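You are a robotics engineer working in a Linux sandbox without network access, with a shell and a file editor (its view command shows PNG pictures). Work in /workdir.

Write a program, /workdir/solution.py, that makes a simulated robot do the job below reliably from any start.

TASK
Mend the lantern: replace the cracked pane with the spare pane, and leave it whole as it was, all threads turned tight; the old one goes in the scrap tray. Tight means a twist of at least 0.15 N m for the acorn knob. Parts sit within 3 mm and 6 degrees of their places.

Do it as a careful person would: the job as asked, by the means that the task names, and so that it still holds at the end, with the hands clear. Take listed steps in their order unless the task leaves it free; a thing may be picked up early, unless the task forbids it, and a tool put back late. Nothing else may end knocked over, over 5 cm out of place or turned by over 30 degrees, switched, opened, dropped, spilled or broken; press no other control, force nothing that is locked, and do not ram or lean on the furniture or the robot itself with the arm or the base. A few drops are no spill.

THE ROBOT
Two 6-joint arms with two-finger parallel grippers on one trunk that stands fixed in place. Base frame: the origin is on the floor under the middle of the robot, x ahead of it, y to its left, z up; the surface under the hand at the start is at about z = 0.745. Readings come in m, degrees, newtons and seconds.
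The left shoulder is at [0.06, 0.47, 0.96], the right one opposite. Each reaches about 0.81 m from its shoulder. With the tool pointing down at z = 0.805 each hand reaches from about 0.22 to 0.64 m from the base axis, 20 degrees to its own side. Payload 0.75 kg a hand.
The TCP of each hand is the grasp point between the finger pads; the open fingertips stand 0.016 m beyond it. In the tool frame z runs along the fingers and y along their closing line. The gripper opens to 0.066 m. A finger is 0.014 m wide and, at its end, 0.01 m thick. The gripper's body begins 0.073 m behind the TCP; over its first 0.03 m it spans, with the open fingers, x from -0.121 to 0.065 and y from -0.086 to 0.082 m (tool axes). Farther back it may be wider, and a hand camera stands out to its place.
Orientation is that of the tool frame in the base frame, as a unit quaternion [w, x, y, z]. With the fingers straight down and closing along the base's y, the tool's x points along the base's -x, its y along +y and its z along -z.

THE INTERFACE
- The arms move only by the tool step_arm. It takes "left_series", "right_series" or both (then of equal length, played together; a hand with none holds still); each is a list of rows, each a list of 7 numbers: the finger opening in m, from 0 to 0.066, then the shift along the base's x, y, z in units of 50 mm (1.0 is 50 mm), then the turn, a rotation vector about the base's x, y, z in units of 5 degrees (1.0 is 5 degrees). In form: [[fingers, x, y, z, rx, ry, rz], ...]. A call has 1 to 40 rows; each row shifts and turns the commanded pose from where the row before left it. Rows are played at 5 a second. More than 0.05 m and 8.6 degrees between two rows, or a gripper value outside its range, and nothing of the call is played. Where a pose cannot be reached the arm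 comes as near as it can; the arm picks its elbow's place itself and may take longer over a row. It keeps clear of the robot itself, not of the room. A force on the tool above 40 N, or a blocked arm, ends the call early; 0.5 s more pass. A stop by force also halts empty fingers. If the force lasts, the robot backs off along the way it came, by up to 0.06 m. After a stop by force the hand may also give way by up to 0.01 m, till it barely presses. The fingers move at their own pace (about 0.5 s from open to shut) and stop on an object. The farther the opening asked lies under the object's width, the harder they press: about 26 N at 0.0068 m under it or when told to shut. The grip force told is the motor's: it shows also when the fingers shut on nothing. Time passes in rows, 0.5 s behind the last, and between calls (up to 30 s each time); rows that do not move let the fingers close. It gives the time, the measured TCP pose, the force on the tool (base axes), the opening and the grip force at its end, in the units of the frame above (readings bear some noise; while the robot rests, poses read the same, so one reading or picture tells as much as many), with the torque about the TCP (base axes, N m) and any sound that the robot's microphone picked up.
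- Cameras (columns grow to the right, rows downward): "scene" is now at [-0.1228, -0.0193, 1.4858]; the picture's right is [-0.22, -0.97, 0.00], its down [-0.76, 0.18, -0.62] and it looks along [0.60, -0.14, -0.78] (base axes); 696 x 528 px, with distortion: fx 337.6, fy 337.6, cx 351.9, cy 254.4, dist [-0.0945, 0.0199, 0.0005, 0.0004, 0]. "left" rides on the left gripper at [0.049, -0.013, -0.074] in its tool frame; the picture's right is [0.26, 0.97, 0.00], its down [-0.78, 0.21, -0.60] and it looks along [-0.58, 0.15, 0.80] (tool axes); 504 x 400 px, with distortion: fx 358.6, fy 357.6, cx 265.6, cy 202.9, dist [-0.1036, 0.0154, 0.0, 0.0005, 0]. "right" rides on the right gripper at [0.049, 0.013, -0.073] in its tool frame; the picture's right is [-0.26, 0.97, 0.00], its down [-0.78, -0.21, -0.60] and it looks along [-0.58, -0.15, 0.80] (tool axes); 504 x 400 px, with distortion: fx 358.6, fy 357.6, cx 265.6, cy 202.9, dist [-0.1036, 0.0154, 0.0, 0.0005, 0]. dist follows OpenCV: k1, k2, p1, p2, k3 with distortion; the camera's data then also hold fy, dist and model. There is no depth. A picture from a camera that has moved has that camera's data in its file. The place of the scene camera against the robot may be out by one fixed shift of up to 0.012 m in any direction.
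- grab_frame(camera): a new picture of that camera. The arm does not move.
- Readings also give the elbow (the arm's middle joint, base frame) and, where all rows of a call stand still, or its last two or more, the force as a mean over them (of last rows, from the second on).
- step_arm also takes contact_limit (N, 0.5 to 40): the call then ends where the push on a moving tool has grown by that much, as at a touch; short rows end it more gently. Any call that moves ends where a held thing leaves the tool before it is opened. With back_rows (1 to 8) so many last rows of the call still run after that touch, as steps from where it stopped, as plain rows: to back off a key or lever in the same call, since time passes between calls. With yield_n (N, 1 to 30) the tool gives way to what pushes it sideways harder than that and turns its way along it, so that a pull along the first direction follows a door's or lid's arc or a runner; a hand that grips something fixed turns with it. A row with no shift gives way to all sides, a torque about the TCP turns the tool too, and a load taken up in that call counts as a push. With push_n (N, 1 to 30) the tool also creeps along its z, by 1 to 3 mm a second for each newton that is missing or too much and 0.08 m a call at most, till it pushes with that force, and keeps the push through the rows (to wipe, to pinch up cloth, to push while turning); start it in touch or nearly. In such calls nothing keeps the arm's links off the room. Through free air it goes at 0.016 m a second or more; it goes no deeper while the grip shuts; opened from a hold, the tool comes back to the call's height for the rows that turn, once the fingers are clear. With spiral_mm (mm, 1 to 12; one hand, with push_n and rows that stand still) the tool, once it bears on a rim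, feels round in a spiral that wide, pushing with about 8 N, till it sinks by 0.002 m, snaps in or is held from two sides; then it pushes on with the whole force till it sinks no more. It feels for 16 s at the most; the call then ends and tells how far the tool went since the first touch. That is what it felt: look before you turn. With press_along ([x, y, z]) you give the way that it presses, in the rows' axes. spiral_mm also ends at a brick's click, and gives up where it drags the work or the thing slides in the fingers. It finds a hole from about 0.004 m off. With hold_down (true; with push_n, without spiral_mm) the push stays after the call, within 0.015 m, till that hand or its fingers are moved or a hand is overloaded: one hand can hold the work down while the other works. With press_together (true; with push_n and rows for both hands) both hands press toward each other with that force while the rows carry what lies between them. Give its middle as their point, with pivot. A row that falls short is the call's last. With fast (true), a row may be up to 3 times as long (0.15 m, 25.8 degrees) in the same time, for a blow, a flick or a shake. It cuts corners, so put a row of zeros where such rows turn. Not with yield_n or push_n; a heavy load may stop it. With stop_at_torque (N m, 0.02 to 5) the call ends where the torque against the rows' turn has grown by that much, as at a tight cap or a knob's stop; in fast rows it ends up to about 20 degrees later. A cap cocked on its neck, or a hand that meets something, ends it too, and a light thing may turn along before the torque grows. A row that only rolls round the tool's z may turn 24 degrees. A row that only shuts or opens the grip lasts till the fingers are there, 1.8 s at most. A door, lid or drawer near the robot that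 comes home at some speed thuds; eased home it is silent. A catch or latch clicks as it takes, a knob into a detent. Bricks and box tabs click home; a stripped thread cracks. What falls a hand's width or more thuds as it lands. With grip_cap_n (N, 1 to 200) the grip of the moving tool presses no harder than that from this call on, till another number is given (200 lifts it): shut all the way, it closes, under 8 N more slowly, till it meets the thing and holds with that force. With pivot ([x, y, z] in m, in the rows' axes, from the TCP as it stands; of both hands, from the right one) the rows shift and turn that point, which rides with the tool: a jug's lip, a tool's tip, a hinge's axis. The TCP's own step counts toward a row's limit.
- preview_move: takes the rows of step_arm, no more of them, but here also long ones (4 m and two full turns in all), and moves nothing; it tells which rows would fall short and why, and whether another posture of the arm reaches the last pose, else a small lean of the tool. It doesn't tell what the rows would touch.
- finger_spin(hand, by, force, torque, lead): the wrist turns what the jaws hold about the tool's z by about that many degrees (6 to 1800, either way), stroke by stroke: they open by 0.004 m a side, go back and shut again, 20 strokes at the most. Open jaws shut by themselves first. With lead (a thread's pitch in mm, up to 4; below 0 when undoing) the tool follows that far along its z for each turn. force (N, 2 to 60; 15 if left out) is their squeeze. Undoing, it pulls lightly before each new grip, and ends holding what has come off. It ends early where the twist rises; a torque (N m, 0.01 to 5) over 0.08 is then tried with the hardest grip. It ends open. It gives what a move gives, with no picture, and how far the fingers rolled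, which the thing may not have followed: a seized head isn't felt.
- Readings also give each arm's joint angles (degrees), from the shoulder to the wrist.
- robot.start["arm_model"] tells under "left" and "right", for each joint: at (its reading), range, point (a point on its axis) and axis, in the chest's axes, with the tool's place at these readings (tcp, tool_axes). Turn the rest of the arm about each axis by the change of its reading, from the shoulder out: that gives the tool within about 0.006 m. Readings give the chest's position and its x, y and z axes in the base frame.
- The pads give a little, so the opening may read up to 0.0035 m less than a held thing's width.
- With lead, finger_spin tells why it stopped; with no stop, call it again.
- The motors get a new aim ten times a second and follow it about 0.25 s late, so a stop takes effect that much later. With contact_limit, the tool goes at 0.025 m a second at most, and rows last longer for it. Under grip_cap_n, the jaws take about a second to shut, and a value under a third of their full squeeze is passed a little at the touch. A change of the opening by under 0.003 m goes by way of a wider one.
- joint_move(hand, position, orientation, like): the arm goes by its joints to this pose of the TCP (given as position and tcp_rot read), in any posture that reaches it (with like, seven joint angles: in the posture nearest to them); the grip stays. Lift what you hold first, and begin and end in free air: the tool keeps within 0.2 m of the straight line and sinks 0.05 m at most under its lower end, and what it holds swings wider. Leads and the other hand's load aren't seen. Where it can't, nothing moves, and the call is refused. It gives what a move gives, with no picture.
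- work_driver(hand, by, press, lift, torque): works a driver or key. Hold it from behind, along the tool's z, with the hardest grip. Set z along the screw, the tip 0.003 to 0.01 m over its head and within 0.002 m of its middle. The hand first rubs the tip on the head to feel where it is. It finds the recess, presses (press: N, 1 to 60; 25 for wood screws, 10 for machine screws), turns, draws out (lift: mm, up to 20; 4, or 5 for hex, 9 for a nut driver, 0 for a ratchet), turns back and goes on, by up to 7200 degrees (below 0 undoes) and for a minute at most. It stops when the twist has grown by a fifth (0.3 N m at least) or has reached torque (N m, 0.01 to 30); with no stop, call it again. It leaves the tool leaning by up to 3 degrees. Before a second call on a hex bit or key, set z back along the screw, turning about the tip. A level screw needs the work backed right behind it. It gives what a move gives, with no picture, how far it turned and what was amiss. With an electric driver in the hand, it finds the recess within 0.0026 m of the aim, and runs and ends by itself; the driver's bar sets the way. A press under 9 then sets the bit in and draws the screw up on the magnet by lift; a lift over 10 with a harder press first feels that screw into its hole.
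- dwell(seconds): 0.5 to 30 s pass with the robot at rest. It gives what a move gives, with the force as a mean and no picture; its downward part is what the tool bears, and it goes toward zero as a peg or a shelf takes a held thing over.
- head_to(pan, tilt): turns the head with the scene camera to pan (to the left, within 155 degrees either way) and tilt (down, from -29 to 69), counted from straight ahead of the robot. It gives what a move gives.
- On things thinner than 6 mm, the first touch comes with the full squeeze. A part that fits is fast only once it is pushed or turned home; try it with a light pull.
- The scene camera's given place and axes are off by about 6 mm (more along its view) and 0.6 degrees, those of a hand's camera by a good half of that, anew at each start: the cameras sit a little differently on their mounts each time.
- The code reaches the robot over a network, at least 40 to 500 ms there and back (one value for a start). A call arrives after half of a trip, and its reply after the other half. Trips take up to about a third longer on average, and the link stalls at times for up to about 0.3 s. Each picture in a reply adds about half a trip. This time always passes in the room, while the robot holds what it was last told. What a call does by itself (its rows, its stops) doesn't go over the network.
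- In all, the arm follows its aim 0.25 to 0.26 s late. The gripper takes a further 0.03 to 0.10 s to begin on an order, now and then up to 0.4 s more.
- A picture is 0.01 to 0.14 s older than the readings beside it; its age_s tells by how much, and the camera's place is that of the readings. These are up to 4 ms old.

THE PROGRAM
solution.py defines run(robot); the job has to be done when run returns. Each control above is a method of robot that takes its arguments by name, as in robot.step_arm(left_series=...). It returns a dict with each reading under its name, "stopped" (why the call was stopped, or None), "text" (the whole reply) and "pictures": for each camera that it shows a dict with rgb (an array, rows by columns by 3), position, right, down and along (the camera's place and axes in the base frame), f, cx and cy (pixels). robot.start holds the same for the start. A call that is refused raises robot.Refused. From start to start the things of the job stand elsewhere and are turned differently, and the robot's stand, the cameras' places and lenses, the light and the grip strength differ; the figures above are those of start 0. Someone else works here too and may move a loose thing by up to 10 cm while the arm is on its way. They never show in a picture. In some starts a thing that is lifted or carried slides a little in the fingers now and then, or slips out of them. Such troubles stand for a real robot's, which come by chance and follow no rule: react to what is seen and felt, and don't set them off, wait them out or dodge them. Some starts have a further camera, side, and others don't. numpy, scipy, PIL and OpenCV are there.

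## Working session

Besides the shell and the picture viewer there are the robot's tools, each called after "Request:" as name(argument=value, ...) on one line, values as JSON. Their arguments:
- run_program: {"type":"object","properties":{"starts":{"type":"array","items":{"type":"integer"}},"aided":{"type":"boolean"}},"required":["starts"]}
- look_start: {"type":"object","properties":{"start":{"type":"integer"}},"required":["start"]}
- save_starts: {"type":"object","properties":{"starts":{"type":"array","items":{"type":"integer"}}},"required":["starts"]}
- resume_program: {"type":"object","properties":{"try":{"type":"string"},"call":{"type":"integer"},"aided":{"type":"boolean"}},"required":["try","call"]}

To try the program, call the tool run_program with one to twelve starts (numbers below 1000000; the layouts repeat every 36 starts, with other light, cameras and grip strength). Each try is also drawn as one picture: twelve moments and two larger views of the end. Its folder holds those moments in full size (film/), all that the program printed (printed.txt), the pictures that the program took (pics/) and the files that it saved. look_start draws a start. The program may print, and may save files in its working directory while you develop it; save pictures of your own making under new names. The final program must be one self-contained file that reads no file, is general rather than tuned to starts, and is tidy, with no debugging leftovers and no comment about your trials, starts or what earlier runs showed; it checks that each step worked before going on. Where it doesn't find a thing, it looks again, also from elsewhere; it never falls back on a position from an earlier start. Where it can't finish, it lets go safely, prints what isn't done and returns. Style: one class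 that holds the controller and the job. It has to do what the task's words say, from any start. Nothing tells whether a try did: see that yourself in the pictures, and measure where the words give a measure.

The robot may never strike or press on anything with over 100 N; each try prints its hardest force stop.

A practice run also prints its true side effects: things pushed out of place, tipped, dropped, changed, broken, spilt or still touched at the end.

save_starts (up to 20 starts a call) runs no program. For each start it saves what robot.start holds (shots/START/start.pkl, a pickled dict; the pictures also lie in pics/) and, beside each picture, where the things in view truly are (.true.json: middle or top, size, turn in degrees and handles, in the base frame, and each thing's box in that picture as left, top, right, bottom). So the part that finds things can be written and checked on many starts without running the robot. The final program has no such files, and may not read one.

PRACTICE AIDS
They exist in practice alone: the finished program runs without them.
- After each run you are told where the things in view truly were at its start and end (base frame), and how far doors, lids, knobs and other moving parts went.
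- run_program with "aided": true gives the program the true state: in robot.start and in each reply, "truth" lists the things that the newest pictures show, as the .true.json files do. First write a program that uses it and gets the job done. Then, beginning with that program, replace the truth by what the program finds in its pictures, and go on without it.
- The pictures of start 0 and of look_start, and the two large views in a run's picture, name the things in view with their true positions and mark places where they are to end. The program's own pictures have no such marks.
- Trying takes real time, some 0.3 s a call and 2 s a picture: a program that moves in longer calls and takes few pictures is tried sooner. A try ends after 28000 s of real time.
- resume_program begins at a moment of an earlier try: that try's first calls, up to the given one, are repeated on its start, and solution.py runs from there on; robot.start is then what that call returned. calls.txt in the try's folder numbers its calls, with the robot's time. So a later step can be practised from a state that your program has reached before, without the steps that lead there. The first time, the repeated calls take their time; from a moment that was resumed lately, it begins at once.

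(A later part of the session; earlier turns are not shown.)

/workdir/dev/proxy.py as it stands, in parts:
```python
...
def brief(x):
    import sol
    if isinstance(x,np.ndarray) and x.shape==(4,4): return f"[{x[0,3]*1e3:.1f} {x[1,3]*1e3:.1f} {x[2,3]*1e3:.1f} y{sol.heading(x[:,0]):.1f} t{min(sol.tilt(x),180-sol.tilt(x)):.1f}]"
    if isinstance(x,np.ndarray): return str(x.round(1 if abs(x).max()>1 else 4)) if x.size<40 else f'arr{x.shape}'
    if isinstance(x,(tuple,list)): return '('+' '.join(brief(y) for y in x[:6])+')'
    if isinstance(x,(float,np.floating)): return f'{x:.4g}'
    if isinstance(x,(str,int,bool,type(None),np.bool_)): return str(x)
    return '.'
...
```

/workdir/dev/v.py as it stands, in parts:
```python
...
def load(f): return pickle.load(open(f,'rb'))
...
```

```bash
cd /workdir/dev; ./sm 040; ./tt 040_start30 0 700 scrap | head -20; ./tt 040_start35 0 700 scrap | head
```

```text
--- /workdir/runs/040_start30/
== survey #0-41 cpu 10s L [528.2 156.0 754.0 y-55.7 t0.0]
== bring_lantern #41-78 cpu 6s L [441.3 57.0 754.0 y-123.3 t0.0]
== remove_knob #78-189 cpu 9s L [440.6 55.8 754.0 y-123.6 t0.0]
== remove_roof #189-222 cpu 3s L [441.0 55.9 754.0 y-123.6 t0.0]
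== scrap_pane #222-261 cpu 3s L [439.7 54.1 755.5 y-123.6 t0.3]
  > enter_slot = True
== fit_pane #261-356 cpu 5s L [437.5 53.4 756.0 y-123.3 t0.4]
  > inspect = ([-0.5609 -0.1947 -0.2353 -0.0062  0.0535  0.0544] -0.002608)
== fit_roof #356-409 cpu 6s L [438.8 55.4 754.0 y-122.5 t0.0]
  > inspect = ([ 0.2875 -0.5857  0.1323 -0.039   0.1553  0.0682] -0.0001439)
== fit_knob #409-612 cpu 12s L [432.5 56.8 754.0 y-120.5 t0.0]
!! return_lantern #639 Setback('the lantern does not stand where it was to go') @ carry_lantern < return_lantern
== take_stock #645-658 cpu 2s L [514.6 172.0 754.0 y-41.8 t0.0]
== return_lantern #658-681 cpu 3s L [532.6 154.2 754.0 y-53.8 t0.0]
The lantern is mended.
--- /workdir/runs/040_start35/
== survey #0-41 cpu 8s L [361.8 -0.7 754.0 y-45.8 t0.0]
== bring_lantern #41-75 cpu 6s L [338.6 8.0 754.0 y-118.1 t0.0]
== remove_knob #75-203 cpu 9s L [337.4 9.6 754.0 y-117.6 t0.0]
== remove_roof #203-234 cpu 3s L [337.9 9.0 754.0 y-117.8 t0.0]
== scrap_pane #234-278 cpu 3s L [336.3 7.0 755.3 y-118.5 t0.6]
  > enter_slot = True
== fit_pane #278-372 cpu 5s L [334.0 3.7 754.4 y-116.2 t0.9]
  > inspect = ([-0.5333 -0.2626  0.2865  0.019   0.2257  0.3656] -0.00357)
== fit_roof #372-418 cpu 5s L [335.6 5.6 754.0 y-116.4 t0.0]
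  > inspect = ([-1.5  0.6 -0.3 -0.1  0.3  0.6] -0.0002411)
== fit_knob #418-555 cpu 8s L [327.8 10.3 754.0 y-117.9 t0.0]
== return_lantern #555-580 cpu 3s L [368.3 2.8 754.0 y-43.3 t0.0]
The lantern is mended.
1 join tray [436, -75, 763] y-55.0 t0
50 step tray [417, -99, 763] y-38.0 t0
53 step tray [416, -100, 763] y-38.0 t0
57 step tray [416, -100, 763] y-37.0 t0
344 step tray [416, -101, 763] y-37.0 t0
495 step tray [416, -102, 763] y-37.0 t0
1 join tray [355, -201, 763] y8.0 t0
112 step tray [354, -201, 763] y8.0 t0
269 step tray [354, -202, 763] y8.0 t0
270 step tray [353, -202, 763] y8.0 t0
272 step tray [352, -203, 763] y8.0 t0
495 step tray [352, -202, 763] y8.0 t0
```

View /workdir/runs/040_start30/film.png

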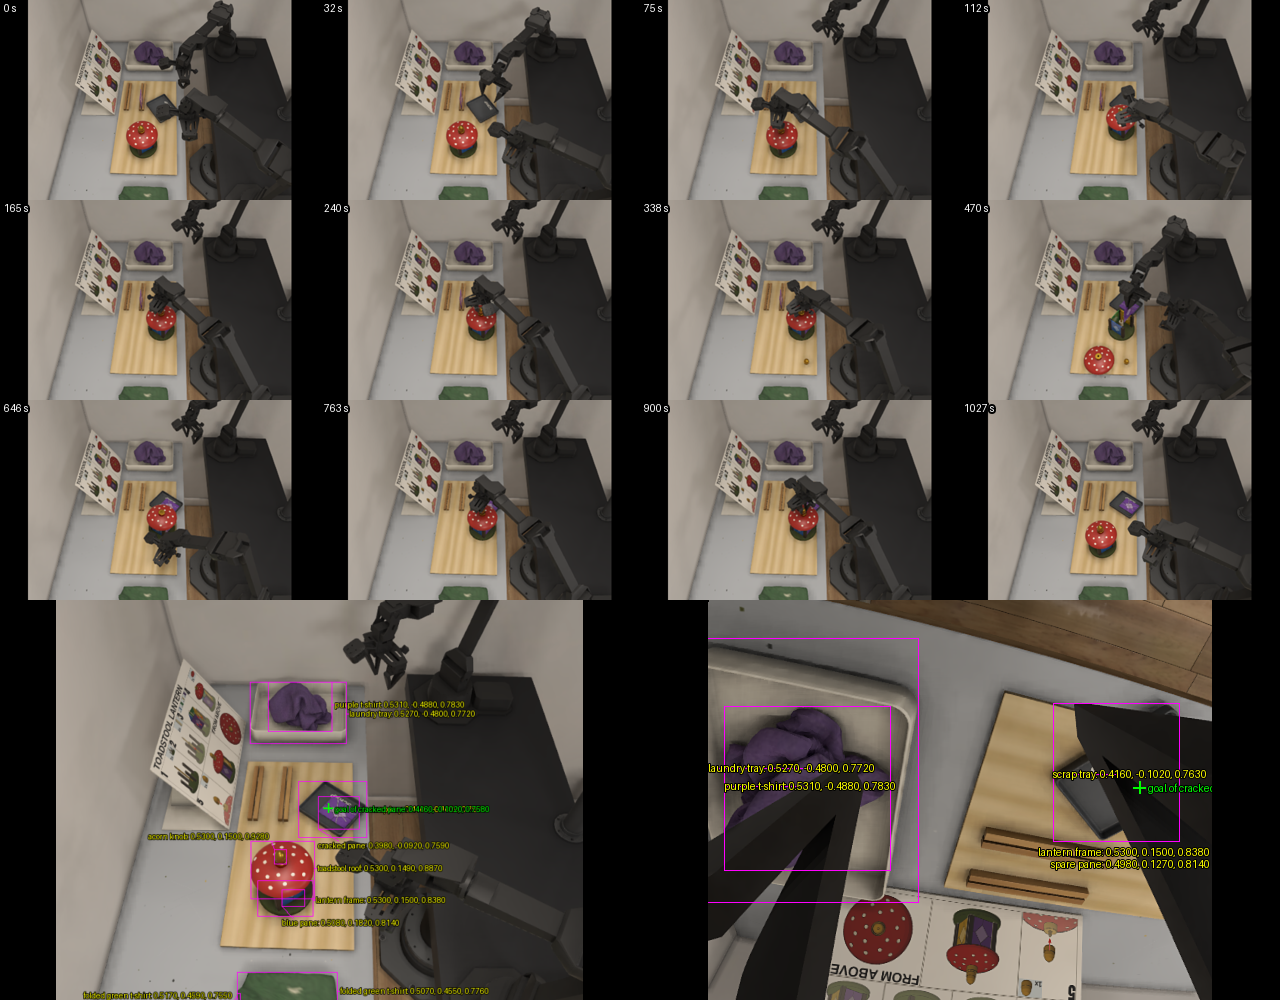

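```bash
cd /workdir/dev; sed -n '/^#40/,/^#62/p' ../runs/040_start30/trace.txt | cut -c1-150; ./tt 040_start30 44 62 frame;  python3 t35.py 040_start30 left 48 56; python3 - <<'E'
import pickle,numpy as np,sol
from proxy import brief
n,d=pickle.load(open('/workdir/runs/040_start30/state_bring_lantern_41.pkl','rb'))
print(brief(d['tray']),brief(d['spare']),brief(d['lantern']))
c=d['cells'][:,:2,3]
for p in((0.441,0.057),(0.45,0.07),(0.46,0.08),(0.47,0.09),(0.44,0.09),(0.44,0.11)):
    i=np.linalg.norm(c-p,axis=1).argmin(); print(p,d['room'][i])
E
sed -n '/^#612/,/^#645/p' ../runs/040_start30/trace.txt | cut -c1-150; ./tt 040_start30 612 645 frame
```

```text
#40 pic right
#41 69.8 R 8 p=288.9 -336.9 1039.5 F=5 4 3 Tz=0.02 w=66.2 gf=0 
== survey #0-41 cpu 10s L [528.2 156.0 754.0 y-55.7 t0.0]
   TRUE lantern frame [526, 151, 838] y-56.0 t0 | spare pane [554, -105, 800] y-90.0 t2 | toadstool roof [526, 151, 887] y-56.0 t0 | acorn knob [526, 
STATE bring_lantern_41 41
  > work_place = [440.0 60.0 754.0 y-122.6 t0.0]
#42 75.2 L 15 p=526.4 153.0 983.7 F=-2 3 1 Tz=0.01 w=49.9 gf=0 
#43 pic left
#44 76.9 L 3 p=527.5 149.6 953.3 F=12 -8 3 Tz=0.0 w=49.9 gf=0 
#45 pic left
#46 78.5 L 2 p=525.0 150.9 929.9 F=12 -9 1 Tz=0.0 w=49.9 gf=0 
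#47 79.7 L 2 grip_cap_n=200 p=524.7 150.0 929.8 F=12 -8 2 Tz=0.04 w=24.7 gf=33 
#48 80.7 L 2 p=522.3 151.3 936.4 F=-6 5 -9 Tz=0.01 w=24.7 gf=33 
#49 81.6 L 2 p=521.8 151.7 938.6 F=-5 4 -10 Tz=0.01 w=24.7 gf=33 
#50 85.9 L 18 p=436.3 56.8 939.1 F=-5 6 -10 Tz=0.04 w=24.7 gf=33 
#51 pic left
#52 87.3 L 2 p=436.9 55.6 939.5 F=-1 2 -6 Tz=0.01 w=24.7 gf=33 
#53 88.3 L 2 p=436.9 54.1 933.9 F=4 -4 -4 Tz=0.02 w=24.7 gf=33 
#54 89.3 L 2 p=436.9 53.9 933.0 F=4 -5 -4 Tz=0.03 w=24.7 gf=33 
#55 90.3 L 2 p=436.4 53.6 932.7 F=3 -3 -5 Tz=0.02 w=24.7 gf=33 
#56 91.5 L 2 p=436.5 53.5 932.7 F=2 -2 -4 Tz=-0.03 w=24.7 gf=33 
#57 92.9 L 4 p=435.5 54.2 931.2 F=5 -6 2 Tz=-0.04 w=24.7 gf=33 
#58 94.3 L 4 p=435.5 53.7 930.9 F=-0 -0 2 Tz=0.04 w=24.7 gf=33 
#59 95.7 L 4 p=435.5 53.5 930.8 F=4 -4 5 Tz=0.01 w=24.7 gf=33 
#60 97.1 L 4 p=435.5 53.5 930.8 F=2 -2 -2 Tz=0.0 w=24.7 gf=33 
#61 98.9 L 3 p=435.6 53.5 930.9 F=-3 2 -1 Tz=0.06 w=46.9 gf=0 
#62 100.5 L 5 p=435.3 53.4 983.1 F=-8 9 -3 Tz=0.01 w=46.9 gf=0 
#400 608.6 L 4 p=432.1 53.9 917.7 F=5 -6 4 Tz=-0.02 w=28.3 gf=33 
#401 610.0 L 4 p=432.6 53.7 917.3 F=1 -1 -3 Tz=-0.02 w=28.3 gf=33 
#402 pic left
#403 612.0 L 3 p=432.4 53.5 917.4 F=4 -3 -0 Tz=-0.06 w=50.5 gf=0 
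#404 613.6 L 5 p=431.2 54.4 963.9 F=0 0 -4 Tz=-0.01 w=50.5 gf=0 
#405 pic left
#406 618.4 L 17 p=298.8 324.4 1045.3 F=4 -3 1 Tz=0.04 w=66.1 gf=0 
#407 621.7 R 13 p=299.8 -109.4 987.8 F=-2 -4 -1 Tz=-0.07 w=65.3 gf=0 
#408 pic right
#409 625.1 R 13 p=292.8 -336.7 1041.0 F=0 1 -3 Tz=-0.02 w=65.3 gf=0 
  > inspect = ([-0.5609 -0.1947 -0.2353 -0.0062  0.0535  0.0544] -0.002608)
== fit_roof #356-409 cpu 6s L [438.8 55.4 754.0 y-122.5 t0.0]
   TRUE lantern frame [435, 51, 838] y-124.0 t0 | spare pane [403, 73, 814] y-124.0 t0 | toadstool roof [435, 51, 887] y-123.0 t0 | acorn knob [408, 2
STATE fit_knob_409 409
#410 629.9 L 16 p=407.1 239.2 818.9 F=2 -1 2 Tz=-0.06 w=50.3 gf=0 
#411 pic left
#412 631.3 L 2 p=409.8 240.9 796.7 F=-3 2 2 Tz=0.05 w=50.3 gf=0 
#413 632.3 L 2 p=411.1 240.2 794.8 F=-5 2 2 Tz=0.01 w=50.3 gf=0 
#414 633.3 L 2 p=411.5 239.9 795.5 F=-5 3 0 Tz=0.04 w=50.3 gf=0 
#415 634.3 L 2 p=411.6 239.9 796.3 F=-4 2 -1 Tz=0.03 w=50.3 gf=0 
#416 pic left
#417 635.6 L 2 p=411.0 237.5 772.7 F=1 -2 2 Tz=0.02 w=50.3 gf=0 
#418 636.6 L 2 p=410.0 238.8 771.6 F=1 -1 1 Tz=0.04 w=50.3 gf=0 
#419 637.5 L 2 p=410.0 239.2 771.5 F=1 -1 1 Tz=0.03 w=50.3 gf=0 
#420 638.5 L 2 p=407.6 241.1 771.5 F=-1 1 1 Tz=0.02 w=50.3 gf=0 
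#421 639.5 L 2 p=407.3 240.1 771.4 F=-1 -0 1 Tz=-0.01 w=50.3 gf=0 
#422 640.5 L 2 p=408.7 239.2 771.3 F=1 -1 -1 Tz=0.05 w=50.3 gf=0 
#423 641.5 L 2 p=408.6 239.2 771.4 F=3 -2 -2 Tz=0.04 w=50.3 gf=0 
#424 642.5 L 2 p=408.5 239.3 771.4 F=2 -2 -4 Tz=0.02 w=50.3 gf=0 
#425 643.5 L 2 p=408.5 239.3 771.5 F=2 -0 -3 Tz=0.05 w=50.3 gf=0 
#426 644.7 L 2 grip_cap_n=200 p=406.8 240.4 771.7 F=-1 0 0 Tz=0.01 w=23.3 gf=33 
#427 646.2 L 4 p=405.1 240.8 798.5 F=2 -1 -5 Tz=-0.03 w=23.3 gf=33 
#428 650.5 L 18 p=432.3 51.7 975.5 F=-9 10 -4 Tz=-0.03 w=23.3 gf=33 
#429 651.5 L 2 p=435.8 48.2 957.3 F=2 -3 3 Tz=-0.01 w=23.3 gf=33 
#430 654.5 L 12 p=436.8 48.8 953.4 F=4 -6 3 Tz=-0.05 w=23.3 gf=33 
#431 pic left
#432 656.1 L 2 p=436.1 49.2 942.7 F=4 -4 0 Tz=-0.04 w=23.3 gf=33 
#433 657.1 L 2 p=435.5 50.0 943.3 F=-4 4 -3 Tz=0.01 w=23.3 gf=33 
#434 658.1 L 2 p=436.1 49.1 947.3 F=4 -3 -0 Tz=-0.03 w=23.3 gf=33 
#435 659.1 L 2 p=436.1 49.0 947.5 F=3 -3 0 Tz=0.02 w=23.3 gf=33 
#436 660.1 L 2 p=436.9 46.8 945.3 F=11 -12 2 Tz=0.0 w=23.3 gf=33 
#437 661.1 L 2 p=435.3 47.5 949.0 F=-5 6 -4 Tz=-0.01 w=23.3 gf=33 
#438 662.1 L 2 p=435.3 47.4 949.2 F=4 -6 0 Tz=-0.02 w=23.3 gf=33 
#439 663.0 L 2 p=435.6 47.4 946.5 F=9 -9 2 Tz=-0.03 w=23.3 gf=33 
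#440 664.0 L 2 p=435.8 47.5 946.2 F=-1 2 -3 Tz=-0.01 w=23.3 gf=33 
#441 665.0 L 2 p=435.8 47.5 946.4 F=7 -9 2 Tz=0.0 w=23.3 gf=33 
#442 666.1 L 2 p=435.8 47.6 946.5 F=8 -9 1 Tz=-0.02 w=23.3 gf=33 
#443 667.0 L 2 p=435.8 47.6 946.6 F=3 -3 -2 Tz=-0.05 w=23.3 gf=33 
#444 668.0 L 2 p=435.8 47.6 944.2 F=10 -10 2 Tz=-0.05 w=23.3 gf=33 
#445 669.0 L 2 p=436.3 48.9 939.2 F=11 -12 2 Tz=0.01 w=23.3 gf=33 
#446 670.0 L 2 p=435.6 49.0 940.0 F=-1 2 -5 Tz=0.0 w=23.3 gf=33 
#447 671.0 L 2 p=434.7 48.2 941.0 F=1 -0 -3 Tz=0.03 w=23.3 gf=33 
#448 672.0 L 2 p=436.0 47.1 943.5 F=11 -13 2 Tz=-0.01 w=23.3 gf=33 
#449 673.0 L 2 p=436.1 47.3 943.6 F=6 -6 0 Tz=-0.01 w=23.3 gf=33 
#450 674.0 L 2 p=436.0 47.5 940.3 F=10 -12 2 Tz=0.02 w=23.3 gf=32 
#451 675.4 L 4 p=435.2 47.8 939.7 F=0 0 3 Tz=-0.01 w=23.3 gf=34 
#452 676.8 L 4 p=435.4 47.7 939.6 F=9 -9 10 Tz=0.01 w=23.3 gf=33 
#453 678.1 L 4 p=435.5 47.6 939.7 F=6 -6 3 Tz=0.05 w=23.3 gf=33 
#454 679.5 L 4 p=435.5 47.8 939.6 F=5 -5 8 Tz=0.01 w=23.3 gf=33 
#455 686.9 L 34 p=433.7 46.8 939.8 F=-3 3 2 Tz=-0.02 w=23.3 gf=33 
#456 688.3 L 4 p=433.5 46.8 940.2 F=-3 3 -2 Tz=-0.01 w=23.3 gf=33 
#457 pic left
  > stroke = False
#458 689.9 L 2 p=432.6 47.3 946.7 F=-7 7 -4 Tz=-0.02 w=23.3 gf=33 
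#459 690.9 L 2 p=433.0 46.7 951.9 F=5 -5 2 Tz=0.01 w=23.3 gf=34 
#460 pic left
  > knob_holds = False
#461 692.5 L 2 p=433.4 47.4 951.9 F=-2 2 -2 Tz=0.04 w=23.3 gf=33 
#462 693.5 L 2 p=433.6 50.4 954.0 F=-5 6 -4 Tz=-0.01 w=23.3 gf=33 
#463 698.3 L 21 p=435.8 50.7 961.2 F=-10 11 -3 Tz=-0.01 w=23.3 gf=33 
#464 pic left
#465 699.8 L 2 p=434.7 49.7 938.5 F=4 -5 -2 Tz=0.02 w=23.3 gf=33 
#466 700.8 L 2 p=434.4 50.0 943.1 F=-2 2 -4 Tz=0.01 w=23.3 gf=32 
#467 701.8 L 2 p=435.3 48.5 952.2 F=1 0 -1 Tz=-0.01 w=23.3 gf=33 
#468 702.8 L 2 p=436.4 47.4 949.8 F=7 -8 1 Tz=0.04 w=23.3 gf=33 
#469 703.8 L 2 p=434.9 48.6 942.3 F=2 -2 -1 Tz=-0.03 w=23.3 gf=33 
#470 704.8 L 2 p=434.4 48.8 947.4 F=-5 6 -5 Tz=0.0 w=23.3 gf=33 
#471 706.0 L 2 p=435.2 47.7 947.8 F=4 -4 0 Tz=-0.03 w=23.3 gf=33 
#472 707.0 L 2 p=435.1 47.8 945.2 F=10 -10 2 Tz=0.02 w=23.3 gf=33 
#473 708.0 L 2 p=434.7 48.2 944.3 F=1 0 -3 Tz=0.03 w=23.3 gf=33 
#474 709.0 L 2 p=434.4 48.6 944.7 F=4 -2 -1 Tz=0.03 w=23.3 gf=33 
#475 709.9 L 2 p=434.6 48.4 947.6 F=-4 3 -4 Tz=-0.01 w=23.3 gf=32 
#476 710.9 L 2 p=435.0 48.1 951.6 F=-6 6 -3 Tz=-0.01 w=23.3 gf=33 
#477 711.9 L 2 p=436.5 48.1 945.8 F=8 -8 2 Tz=0.0 w=23.3 gf=33 
#478 712.9 L 2 p=436.3 48.5 943.1 F=8 -10 2 Tz=-0.04 w=23.3 gf=33 
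#479 713.9 L 2 p=435.8 48.5 943.3 F=0 -0 -1 Tz=0.01 w=23.3 gf=33 
#480 714.9 L 2 p=436.0 48.3 943.3 F=5 -8 1 Tz=0.04 w=23.3 gf=33 
#481 715.9 L 2 p=435.2 49.0 941.7 F=7 -7 2 Tz=-0.02 w=23.3 gf=33 
#482 716.8 L 2 p=435.6 48.8 940.9 F=5 -7 1 Tz=-0.02 w=23.3 gf=33 
#483 718.2 L 4 p=435.3 49.2 940.3 F=-3 5 -0 Tz=-0.01 w=23.3 gf=33 
#484 719.6 L 4 p=434.7 50.0 939.1 F=-7 8 -2 Tz=-0.02 w=23.3 gf=34 
#485 721.0 L 4 p=434.1 50.7 938.3 F=-9 10 -3 Tz=0.02 w=23.3 gf=34 
#486 722.4 L 4 p=434.3 50.6 938.2 F=3 -4 3 Tz=-0.02 w=23.3 gf=33 
#487 723.8 L 4 p=434.0 50.2 940.1 F=-0 -0 0 Tz=-0.01 w=23.3 gf=33 
#488 725.2 L 4 p=434.1 50.6 938.5 F=-4 5 -0 Tz=-0.04 w=23.3 gf=33 
#489 732.6 L 34 p=432.3 51.2 934.4 F=-6 6 -4 Tz=0.03 w=23.3 gf=33 
#490 734.0 L 4 p=432.3 51.1 934.4 F=-0 0 -1 Tz=0.0 w=23.3 gf=33 
#491 pic left
  > stroke = False
#492 735.7 L 2 p=430.8 52.4 937.7 F=-9 10 -10 Tz=0.04 w=23.3 gf=33 
#493 736.7 L 2 p=431.3 51.7 943.8 F=-7 7 -8 Tz=0.02 w=23.3 gf=33 
#494 pic left
#495 738.3 L 2 p=432.5 50.7 937.7 F=3 -4 -3 Tz=0.01 w=23.3 gf=33 
#496 739.3 L 2 p=432.6 50.4 936.8 F=3 -3 -4 Tz=-0.01 w=23.3 gf=33 
#497 740.3 L 2 p=432.8 50.2 935.6 F=2 -3 -3 Tz=0.02 w=23.3 gf=33 
#498 741.7 L 4 p=432.3 49.9 934.3 F=1 -3 -0 Tz=-0.02 w=23.3 gf=33 
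#499 pic left
  > knob_holds = True
#500 743.6 L 2 p=432.1 49.5 935.1 F=-6 6 -4 Tz=0.01 w=45.2 gf=0 
#501 748.5 L 21 p=433.0 48.8 939.2 F=-1 0 -0 Tz=-0.02 w=45.2 gf=0 
#502 749.5 L 2 p=432.3 49.5 935.1 F=-1 2 -2 Tz=0.01 w=45.2 gf=0 
#503 750.5 L 2 p=432.3 49.6 935.1 F=4 -3 1 Tz=0.0 w=45.2 gf=0 
#504 751.4 L 2 p=432.9 50.6 934.9 F=-2 2 -1 Tz=0.02 w=45.2 gf=0 
#505 752.4 L 2 p=432.7 50.7 934.5 F=7 -7 3 Tz=0.0 w=45.2 gf=0 
#506 753.4 L 2 p=431.9 51.1 934.7 F=-4 5 -2 Tz=-0.01 w=45.2 gf=0 
#507 754.4 L 2 p=431.5 50.4 937.4 F=-8 8 -3 Tz=-0.03 w=45.2 gf=0 
#508 756.2 L 2 grip_cap_n=20 p=432.3 50.1 937.3 F=-4 3 0 Tz=0.0 w=23.4 gf=20 
#509 757.8 L 4 p=432.5 50.2 937.1 F=0 1 10 Tz=0.0 w=23.4 gf=20 
#510 762.8 L 22 stop_at_torque=0.2 p=432.1 50.1 935.4 F=-1 1 9 Tz=0.08 w=23.4 gf=20 
#511 764.2 L 4 p=432.0 50.0 935.6 F=4 -5 1 Tz=0.0 w=23.4 gf=19 
#512 pic left
  > stroke = False
#513 766.8 L 2 p=432.0 50.0 935.6 F=-3 2 -1 Tz=0.01 w=45.6 gf=0 
#514 771.6 L 21 p=432.5 49.3 936.5 F=6 -8 2 Tz=-0.02 w=45.6 gf=0 
#515 772.6 L 2 p=431.2 50.1 936.2 F=-3 3 -2 Tz=0.01 w=45.6 gf=0 
#516 773.6 L 2 p=431.2 50.0 936.3 F=-2 2 -1 Tz=-0.01 w=45.6 gf=0 
#517 774.6 L 2 p=431.2 50.0 936.4 F=-3 3 -1 Tz=0.01 w=45.6 gf=0 
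#518 775.6 L 2 p=431.1 49.9 936.5 F=4 -4 1 Tz=0.04 w=45.6 gf=0 
#519 777.4 L 2 grip_cap_n=20 p=431.6 50.2 936.5 F=-4 5 -0 Tz=0.02 w=23.7 gf=18 
#520 778.8 L 4 p=431.7 50.2 936.4 F=-4 5 8 Tz=0.01 w=23.7 gf=18 
#521 783.5 L 21 stop_at_torque=0.2 p=431.6 49.9 934.6 F=5 -7 14 Tz=0.05 w=23.4 gf=18 
#522 784.9 L 4 p=431.5 49.6 934.9 F=-10 11 -1 Tz=0.02 w=23.4 gf=18 
#523 pic left
  > stroke = False
#524 786.7 L 2 p=432.5 48.9 934.0 F=7 -7 2 Tz=-0.01 w=44.5 gf=0 
#525 791.5 L 21 p=431.0 49.3 934.3 F=0 -1 -0 Tz=0.01 w=44.5 gf=0 
#526 792.5 L 2 p=431.0 49.3 934.4 F=0 -0 0 Tz=0.01 w=44.5 gf=0 
#527 793.5 L 2 p=431.0 49.3 934.6 F=-4 4 -3 Tz=0.04 w=44.5 gf=0 
#528 794.5 L 2 p=430.6 48.0 934.9 F=2 -3 1 Tz=-0.01 w=44.5 gf=0 
#529 795.5 L 2 p=430.8 47.7 934.1 F=9 -10 2 Tz=-0.02 w=44.5 gf=0 
#530 796.5 L 2 p=430.5 49.4 930.7 F=10 -12 2 Tz=-0.01 w=44.5 gf=0 
#531 797.5 L 2 p=429.8 50.2 931.0 F=-2 1 -3 Tz=0.02 w=44.5 gf=0 
#532 798.5 L 2 p=430.1 49.9 934.2 F=2 -2 -3 Tz=0.03 w=44.5 gf=0 
#533 799.5 L 2 p=430.5 49.8 935.7 F=-1 1 -3 Tz=0.0 w=44.5 gf=0 
#534 801.1 L 2 grip_cap_n=20 p=431.4 49.7 936.7 F=10 -11 0 Tz=-0.04 w=23.9 gf=18 
#535 802.5 L 4 p=431.5 49.8 936.4 F=-5 5 8 Tz=-0.07 w=23.8 gf=18 
#536 807.2 L 21 stop_at_torque=0.2 p=431.6 50.0 934.2 F=2 -2 9 Tz=0.02 w=23.7 gf=18 
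#537 808.6 L 4 p=431.4 49.9 934.3 F=-5 5 0 Tz=-0.01 w=23.7 gf=18 
#538 pic left
  > stroke = False
#539 811.4 L 2 p=431.5 49.9 934.3 F=-3 2 -2 Tz=-0.03 w=45.4 gf=0 
#540 816.2 L 21 p=431.5 49.6 934.7 F=-5 6 -3 Tz=0.0 w=45.4 gf=0 
#541 817.2 L 2 p=431.4 49.5 934.8 F=2 -2 1 Tz=-0.01 w=45.4 gf=0 
#542 818.2 L 2 p=431.2 49.4 934.0 F=9 -9 2 Tz=0.0 w=45.4 gf=0 
#543 819.2 L 2 p=430.6 50.0 932.2 F=9 -11 3 Tz=-0.03 w=45.4 gf=0 
#544 820.2 L 2 p=429.5 49.2 932.1 F=2 -2 -1 Tz=-0.05 w=45.4 gf=0 
#545 821.2 L 2 p=430.1 48.4 936.6 F=-6 6 -4 Tz=-0.01 w=45.4 gf=0 
#546 822.2 L 2 p=430.3 48.6 934.8 F=7 -9 3 Tz=0.02 w=45.4 gf=0 
#547 823.2 L 2 p=428.3 48.7 929.8 F=10 -12 1 Tz=0.02 w=45.4 gf=0 
#548 824.1 L 2 p=428.6 49.0 932.1 F=7 -8 0 Tz=-0.03 w=45.4 gf=0 
#549 826.5 L 2 grip_cap_n=20 p=430.2 51.2 933.9 F=2 -2 -6 Tz=-0.01 w=23.5 gf=20 
#550 827.9 L 4 p=429.4 50.7 931.7 F=7 -7 13 Tz=-0.04 w=23.5 gf=19 
#551 832.9 L 21 stop_at_torque=0.2 p=428.9 50.8 929.4 F=-6 7 3 Tz=0.04 w=23.5 gf=20 
#552 834.3 L 4 p=428.8 50.6 929.5 F=-6 7 -5 Tz=-0.01 w=23.5 gf=19 
#553 pic left
  > stroke = False
#554 836.2 L 2 p=428.8 50.5 929.7 F=-3 4 -3 Tz=0.0 w=45.7 gf=0 
#555 841.0 L 21 p=429.4 49.9 932.0 F=5 -6 2 Tz=-0.03 w=45.7 gf=0 
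#556 842.0 L 2 p=429.6 49.5 931.9 F=0 -2 0 Tz=-0.03 w=45.7 gf=0 
#557 843.0 L 2 p=428.6 49.5 930.6 F=7 -7 2 Tz=-0.02 w=45.7 gf=0 
#558 844.0 L 2 p=427.3 50.8 927.7 F=11 -12 2 Tz=-0.03 w=45.7 gf=0 
#559 845.0 L 2 p=426.9 51.0 930.5 F=-2 1 -4 Tz=-0.04 w=45.7 gf=0 
#560 846.0 L 2 p=427.7 50.2 932.7 F=8 -9 0 Tz=-0.05 w=45.7 gf=0 
#561 848.0 L 2 grip_cap_n=20 p=428.3 50.7 933.1 F=7 -8 -1 Tz=0.0 w=23.6 gf=18 
#562 849.4 L 4 p=428.5 50.8 932.9 F=-6 5 7 Tz=-0.03 w=23.6 gf=18 
#563 854.4 L 22 stop_at_torque=0.2 p=428.5 50.8 931.3 F=-6 7 6 Tz=0.03 w=23.4 gf=17 
#564 855.8 L 4 p=428.1 50.9 931.5 F=-9 11 -1 Tz=0.04 w=23.4 gf=18 
#565 pic left
  > stroke = False
#566 857.8 L 2 p=428.0 50.8 931.6 F=1 -1 -0 Tz=0.01 w=44.4 gf=0 
#567 862.6 L 21 p=428.6 50.4 931.0 F=4 -4 0 Tz=-0.01 w=44.4 gf=0 
#568 863.6 L 2 p=427.6 49.9 931.3 F=-3 6 -2 Tz=-0.03 w=44.4 gf=0 
#569 865.4 L 2 grip_cap_n=20 p=427.9 50.6 932.4 F=1 -0 -0 Tz=-0.02 w=23.9 gf=19 
#570 866.7 L 4 p=428.0 50.9 932.2 F=-4 5 8 Tz=-0.03 w=23.8 gf=18 
#571 871.7 L 22 stop_at_torque=0.2 p=428.2 50.9 930.8 F=-5 6 8 Tz=0.02 w=23.5 gf=18 
#572 873.1 L 4 p=428.2 50.8 930.9 F=8 -7 4 Tz=-0.02 w=23.5 gf=17 
#573 pic left
  > stroke = False
#574 875.3 L 2 p=428.2 50.8 930.9 F=-0 0 -0 Tz=-0.04 w=44.5 gf=0 
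#575 880.1 L 21 p=427.9 50.1 934.4 F=-4 5 -1 Tz=-0.06 w=44.5 gf=0 
#576 881.1 L 2 p=428.3 49.7 934.3 F=0 -1 2 Tz=-0.02 w=44.5 gf=0 
#577 882.1 L 2 p=427.9 50.1 928.1 F=5 -6 2 Tz=0.01 w=44.5 gf=0 
#578 883.1 L 2 p=426.9 51.1 930.9 F=-6 7 -2 Tz=-0.01 w=44.5 gf=0 
#579 884.7 L 2 grip_cap_n=20 p=428.0 51.0 935.4 F=1 -1 3 Tz=-0.04 w=23.9 gf=19 
#580 886.1 L 4 p=428.1 51.0 935.0 F=-5 6 8 Tz=0.01 w=23.3 gf=18 
#581 889.2 L 21 stop_at_torque=0.2 p=427.6 51.0 932.9 F=-0 1 -0 Tz=-0.26 w=23.7 gf=18 stopped in row 13 (left hand): the torque grew by the amount ask
#582 pic left
  > stroke = True
#583 891.0 L 2 p=427.5 51.3 934.3 F=-7 8 -3 Tz=-0.01 w=45.4 gf=0 
#584 892.2 L 3 p=427.7 51.4 934.4 F=-6 7 -2 Tz=0.0 w=45.4 gf=0 
#585 893.2 L 2 p=427.7 51.3 934.5 F=2 -3 1 Tz=-0.01 w=45.4 gf=0 
#586 894.1 L 2 p=427.3 50.0 930.1 F=4 -4 2 Tz=-0.04 w=45.4 gf=0 
#587 895.4 L 2 grip_cap_n=200 p=427.8 50.6 930.3 F=-3 4 0 Tz=0.02 w=24.9 gf=33 
#588 896.8 L 4 p=428.0 50.9 930.1 F=9 -11 11 Tz=-0.25 w=25.0 gf=33 
#589 897.8 L 2 p=428.0 51.0 930.1 F=5 -6 8 Tz=0.0 w=25.0 gf=33 
#590 898.7 L 2 p=428.0 51.0 930.0 F=8 -8 11 Tz=0.21 w=25.0 gf=33 
#591 899.7 L 2 p=427.9 51.1 929.9 F=5 -6 8 Tz=0.19 w=24.9 gf=33 
#592 900.7 L 2 p=427.9 51.2 929.7 F=5 -6 8 Tz=0.19 w=24.9 gf=33 
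#593 901.7 L 2 p=427.7 51.3 929.7 F=3 -3 6 Tz=0.15 w=24.6 gf=33 
#594 902.7 L 2 p=427.5 51.6 929.7 F=-1 2 5 Tz=0.11 w=24.5 gf=33 
#595 903.7 L 2 p=427.4 52.1 929.6 F=-4 4 2 Tz=0.07 w=24.5 gf=33 
#596 904.7 L 2 p=427.4 52.2 929.5 F=3 -4 7 Tz=0.08 w=24.4 gf=33 
#597 905.7 L 2 p=427.2 52.5 929.5 F=-6 8 2 Tz=0.02 w=24.0 gf=33 
#598 906.7 L 2 p=427.4 52.4 929.4 F=-4 5 3 Tz=0.02 w=23.9 gf=34 
#599 907.7 L 2 p=427.6 52.2 929.2 F=6 -8 11 Tz=-0.06 w=23.9 gf=33 
#600 908.6 L 2 p=427.5 52.2 929.2 F=2 -2 6 Tz=-0.03 w=23.6 gf=33 
#601 909.6 L 2 p=427.4 52.2 929.1 F=-2 3 4 Tz=-0.08 w=23.5 gf=33 
#602 910.6 L 2 p=427.3 52.5 929.1 F=-6 6 1 Tz=0.05 w=23.4 gf=33 
#603 911.6 L 2 p=427.5 52.4 929.0 F=7 -7 11 Tz=0.19 w=23.4 gf=33 
#604 912.6 L 2 p=427.4 52.4 929.0 F=1 -1 7 Tz=0.22 w=23.4 gf=33 
#605 913.6 L 2 p=427.6 52.4 929.0 F=6 -7 11 Tz=0.36 w=23.4 gf=32 
#606 915.0 L 4 p=427.4 52.4 929.3 F=8 -10 -5 Tz=-0.01 w=23.4 gf=33 
#607 916.4 L 3 p=427.3 52.2 933.6 F=4 -4 -1 Tz=0.0 w=45.3 gf=0 
#608 918.0 L 5 p=426.9 52.3 990.9 F=-8 10 -4 Tz=0.03 w=45.3 gf=0 
#609 921.9 L 16 p=295.7 325.3 1045.0 F=4 -3 2 Tz=-0.04 w=66.1 gf=0 
#610 925.1 R 13 p=292.2 -111.3 980.4 F=-2 -3 1 Tz=-0.04 w=65.3 gf=0 
#611 pic right
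#612 928.6 R 13 p=291.8 -334.9 1039.5 F=1 1 -3 Tz=-0.02 w=65.3 gf=0 
  > inspect = ([ 0.2875 -0.5857  0.1323 -0.039   0.1553  0.0682] -0.0001439)
== fit_knob #409-612 cpu 12s L [432.5 56.8 754.0 y-120.5 t0.0]
   TRUE lantern frame [429, 53, 838] y-122.0 t0 | spare pane [395, 73, 814] y-122.0 t0 | toadstool roof [428, 52, 887] y-121.0 t0 | acorn knob [429, 5
STATE return_lantern_612 612
#613 933.5 L 16 p=431.0 54.1 983.4 F=-2 2 1 Tz=-0.02 w=50.3 gf=0 
#614 pic left
#615 935.3 L 3 p=426.4 51.1 950.8 F=5 -6 2 Tz=-0.02 w=50.3 gf=0 
#616 936.3 L 2 p=426.2 51.2 950.4 F=-1 2 -1 Tz=-0.01 w=50.3 gf=0 
#617 937.3 L 2 p=425.4 52.5 953.8 F=-0 1 -1 Tz=0.0 w=50.3 gf=0 
#618 pic left
#619 939.0 L 2 p=427.0 51.7 929.2 F=8 -9 1 Tz=0.01 w=50.3 gf=0 
#620 940.0 L 2 p=427.0 51.8 929.4 F=1 -2 -2 Tz=0.02 w=50.3 gf=0 
44 step frame [526, 151, 838] y-56.0 t0
47 step frame [526, 150, 838] y-57.0 t0
48 step frame [523, 152, 845] y-57.0 t0
49 step frame [523, 153, 847] y-56.0 t0
50 step frame [437, 55, 848] y-124.0 t1
52 step frame [438, 54, 848] y-124.0 t1
53 step frame [439, 52, 843] y-124.0 t2
54 step frame [439, 51, 842] y-124.0 t2
55 step frame [438, 51, 842] y-124.0 t2
56 step frame [438, 51, 841] y-124.0 t2
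57 step frame [437, 53, 840] y-124.0 t1
58 step frame [437, 53, 839] y-124.0 t1
61 step frame [438, 52, 838] y-124.0 t0
48 2 q [35.1 42.  49.4 -1.5 83.9 29.4] lag [ 0.1 -0.8 -0.9  0.   0.4 -0.3] F [-6.  5. -9.] tau [ 0.3 -3.4 -2.6  0.   0.2 -0. ] z 936 
49 2 q [35.1 42.  49.1 -1.5 84.4 29.4] lag [ 0.1 -0.8 -1.2  0.   0.5 -0.3] F [ -5.   4. -10.] tau [-0.1 -4.  -2.8  0.1  0.2 -0. ] z 939 
50 18 q [ 46.5  40.9  51.    3.4  83.1 -26.8] lag [ 0.3 -0.5 -1.2  0.   0.3  0.1] F [ -5.   6. -10.] tau [ 0.4 -4.  -3.   0.1  0.2 -0. ] z 939 
52 2 q [ 46.5  40.9  50.9   3.5  82.8 -26.8] lag [ 0.3 -0.4 -0.1 -0.  -0.7  0.1] F [-1.  2. -6.] tau [ 0.3 -3.  -2.   0.1 -0.2 -0. ] z 939 
53 2 q [ 46.6  41.   51.9   3.4  81.4 -26.7] lag [ 0.3 -0.5 -0.1  0.1 -0.2 -0. ] F [ 4. -4. -4.] tau [ 0.1 -3.3 -1.3  0.1 -0.2 -0. ] z 934 
54 2 q [ 46.6  40.9  52.3   3.5  81.  -26.9] lag [ 0.3 -0.3 -0.2 -0.2  0.   0.2] F [ 4. -5. -4.] tau [-0.1 -3.2 -1.2  0.1 -0.2 -0. ] z 933 
55 2 q [ 46.7  40.9  52.3   3.4  81.  -26.6] lag [ 0.3 -0.2 -0.4 -0.2  0.3 -0. ] F [ 3. -3. -5.] tau [ 0.1 -3.5 -1.5 -0.  -0.1 -0. ] z 933 
56 2 q [ 46.7  41.   52.    3.3  81.3 -26.5] lag [ 0.3 -0.2 -0.3 -0.2  0.3 -0. ] F [ 2. -2. -4.] tau [ 0.2 -2.9 -1.3 -0.  -0.   0. ] z 933 
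[442.9 -70.0 754.0 y125.3 t0.0] [558.4 -99.3 799.6 y-90.7 t1.7] [528.2 156.0 754.0 y-55.7 t0.0]
(0.441, 0.057) 0.035
(0.45, 0.07) 0.049999997
(0.46, 0.08) 0.060984496
(0.47, 0.09) 0.07295349
(0.44, 0.09) 0.052984495
(0.44, 0.11) 0.06795349
#612 928.6 R 13 p=291.8 -334.9 1039.5 F=1 1 -3 Tz=-0.02 w=65.3 gf=0 
  > inspect = ([ 0.2875 -0.5857  0.1323 -0.039   0.1553  0.0682] -0.0001439)
== fit_knob #409-612 cpu 12s L [432.5 56.8 754.0 y-120.5 t0.0]
   TRUE lantern frame [429, 53, 838] y-122.0 t0 | spare pane [395, 73, 814] y-122.0 t0 | toadstool roof [428, 52, 887] y-121.0 t0 | acorn knob [429, 5
STATE return_lantern_612 612
#613 933.5 L 16 p=431.0 54.1 983.4 F=-2 2 1 Tz=-0.02 w=50.3 gf=0 
#614 pic left
#615 935.3 L 3 p=426.4 51.1 950.8 F=5 -6 2 Tz=-0.02 w=50.3 gf=0 
#616 936.3 L 2 p=426.2 51.2 950.4 F=-1 2 -1 Tz=-0.01 w=50.3 gf=0 
#617 937.3 L 2 p=425.4 52.5 953.8 F=-0 1 -1 Tz=0.0 w=50.3 gf=0 
#618 pic left
#619 939.0 L 2 p=427.0 51.7 929.2 F=8 -9 1 Tz=0.01 w=50.3 gf=0 
#620 940.0 L 2 p=427.0 51.8 929.4 F=1 -2 -2 Tz=0.02 w=50.3 gf=0 
#621 941.2 L 2 grip_cap_n=200 p=427.5 52.2 929.5 F=1 -0 -0 Tz=0.01 w=23.2 gf=33 
#622 942.2 L 2 p=426.6 53.6 938.0 F=-5 6 -9 Tz=0.0 w=23.2 gf=33 
#623 946.5 L 18 p=526.6 150.8 939.3 F=-11 8 -10 Tz=-0.01 w=23.2 gf=33 
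#624 pic left
#625 948.1 L 2 p=529.6 152.3 937.8 F=2 -2 -3 Tz=-0.01 w=23.2 gf=33 
#626 949.1 L 2 p=529.9 154.2 930.7 F=5 -3 1 Tz=-0.03 w=23.2 gf=34 
#627 950.5 L 4 p=527.9 154.3 931.3 F=-4 3 -6 Tz=-0.08 w=23.2 gf=33 
#628 951.9 L 4 p=525.9 153.9 931.3 F=-2 1 -4 Tz=-0.04 w=23.1 gf=33 
#629 953.3 L 4 p=524.3 154.0 931.1 F=-3 2 -3 Tz=-0.03 w=23.1 gf=33 
#630 954.6 L 4 p=521.4 154.2 931.3 F=-5 3 -2 Tz=-0.03 w=23.1 gf=33 
#631 956.0 L 4 p=518.6 154.5 931.0 F=-6 5 -2 Tz=0.05 w=23.1 gf=33 
#632 957.5 L 4 p=516.3 155.9 930.4 F=-7 7 0 Tz=0.0 w=23.2 gf=33 
#633 958.9 L 4 p=513.8 156.7 930.1 F=-6 6 1 Tz=0.02 w=23.2 gf=34 
#634 960.3 L 4 p=511.9 157.8 929.3 F=-7 6 3 Tz=0.0 w=23.5 gf=33 
#635 961.7 L 4 p=510.8 157.4 933.7 F=-3 2 -8 Tz=0.0 w=23.4 gf=33 
#636 963.1 L 3 p=511.6 158.2 934.4 F=-1 1 -2 Tz=0.02 w=45.3 gf=0 
#637 964.7 L 5 p=513.4 156.5 992.1 F=-11 9 -4 Tz=-0.01 w=45.3 gf=0 
#638 pic left
#639 969.3 L 15 p=291.6 326.5 1034.1 F=5 -3 1 Tz=0.03 w=66.1 gf=0 
!! return_lantern #639 Setback('the lantern does not stand where it was to go') @ carry_lantern < return_lantern
   TRUE lantern frame [512, 167, 838] y-43.0 t0 | spare pane [485, 138, 814] y-43.0 t0 | toadstool roof [512, 166, 887] y-42.0 t0 | acorn knob [512, 1
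return lantern: the lantern does not stand where it was to go
#640 970.4 R 2 p=292.4 -335.4 1043.2 F=1 1 0 Tz=-0.03 w=65.3 gf=0 
#641 971.8 R 4 p=292.5 -336.4 1041.3 F=-0 0 1 Tz=-0.04 w=65.3 gf=0 
#642 972.6 R joint_movehand=right p=290.5 -337.4 1054.9 F=-3 -2 -3 Tz=-0.01 w=65.3 gf=0 
#643 973.6 L 2 p=290.8 327.0 1033.8 F=3 -2 1 Tz=-0.01 w=66.1 gf=0 
#644 975.0 L 4 p=295.2 327.1 1037.2 F=-4 2 -3 Tz=0.03 w=66.1 gf=0 
#645 975.9 L joint_movehand=left p=293.7 328.8 1051.1 F=-2 2 -4 Tz=0.01 w=66.1 gf=0 
612 step frame [429, 53, 838] y-122.0 t0
621 step frame [428, 53, 838] y-123.0 t0
622 step frame [427, 55, 847] y-124.0 t1
623 step frame [528, 154, 848] y-59.0 t1
625 step frame [531, 155, 847] y-59.0 t1
626 step frame [531, 156, 839] y-59.0 t1
627 step frame [528, 157, 840] y-58.0 t1
628 step frame [526, 157, 840] y-56.0 t1
629 step frame [525, 157, 840] y-54.0 t1
630 step frame [522, 157, 840] y-53.0 t1
631 step frame [519, 157, 840] y-51.0 t1
632 step frame [517, 159, 840] y-48.0 t1
633 step frame [514, 159, 839] y-46.0 t1
634 step frame [512, 160, 839] y-44.0 t0
635 step frame [511, 163, 843] y-43.0 t3
636 step frame [512, 167, 838] y-43.0 t0
```

```bash
cd /workdir/dev; cat t20.py | cut -c1-260
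```

```text
from sol import *; from load import *; from maps import truth; from sheet import sheet
n,S=pickle.load(open('/workdir/runs/024_start25/state_pulled.pkl','rb')); j=LanternMender.__new__(LanternMender); j.__dict__.update(S)
P=j.cells[:,:3,3]; ims=[]
np.set_printoptions(precision=0,suppress=True)
def T_(t): return pose((*t['centre'][:2],BOARD_Z))@turn(z=t['yaw'])
print(np.degrees(j.arms['right'].limits))
for s in range(36):
    T=truth(s); B=T_(T['lantern project board']); tr=T_(T['scrap tray']); j.lantern=T_(T['lantern frame']); j.spare=shift(z=0.046)@T_(T['spare pane'])
    b=apply(inv(B),P); board=(abs(b[:,:2])<[.29,.16]).all(1); free=board&(abs(apply(inv(tr),P)[:,:2])>[.075,.0625]).any(1)&~((b[:,0]>0.07)&(b[:,1]>0.02))
    j.room=0.005*cv2.distanceTransform(free.reshape(-1,180).astype(np.uint8),cv2.DIST_L2,5).ravel(); j.beyond=P[~(abs(b[:,:2])<[.32,.19]).all(1),:2][::7]
    H=j.lantern; W=j.lantern=j.work_place()
    opts=[(yaw,slope) for yaw in (0, 180, 70, 90, 110, 250, 270, 290) for slope in(-45,45)]
    tools=[tr@turn(z=yaw)@shift(0,0.047*np.sign(slope),0.005)@turn(x=slope)@shift(z=0.046)@PANE_HOLD for yaw,slope in opts]
    G=j.handiest('right',tools); k=[i for i,t in enumerate(tools) if t is G][0]; q=j.joints_for('right',G,j.arms['right'].q)
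    S_=j.spare@PANE_HOLD; q2=j.joints_for('right',S_,j.arms['right'].q); sp=j.spare; j.spare=None
    print(s,f"tray {tr[0,3]:.2f} {tr[1,3]:.2f}",opts[k],f"tz {heading(G[:,2]):.0f}",end=' '); c2=j.clearance(S_); j.spare=sp
    print(f"clr {j.clearance(G):.3f} st {j.stretch('right',G):.3f}",np.degrees(q))
```

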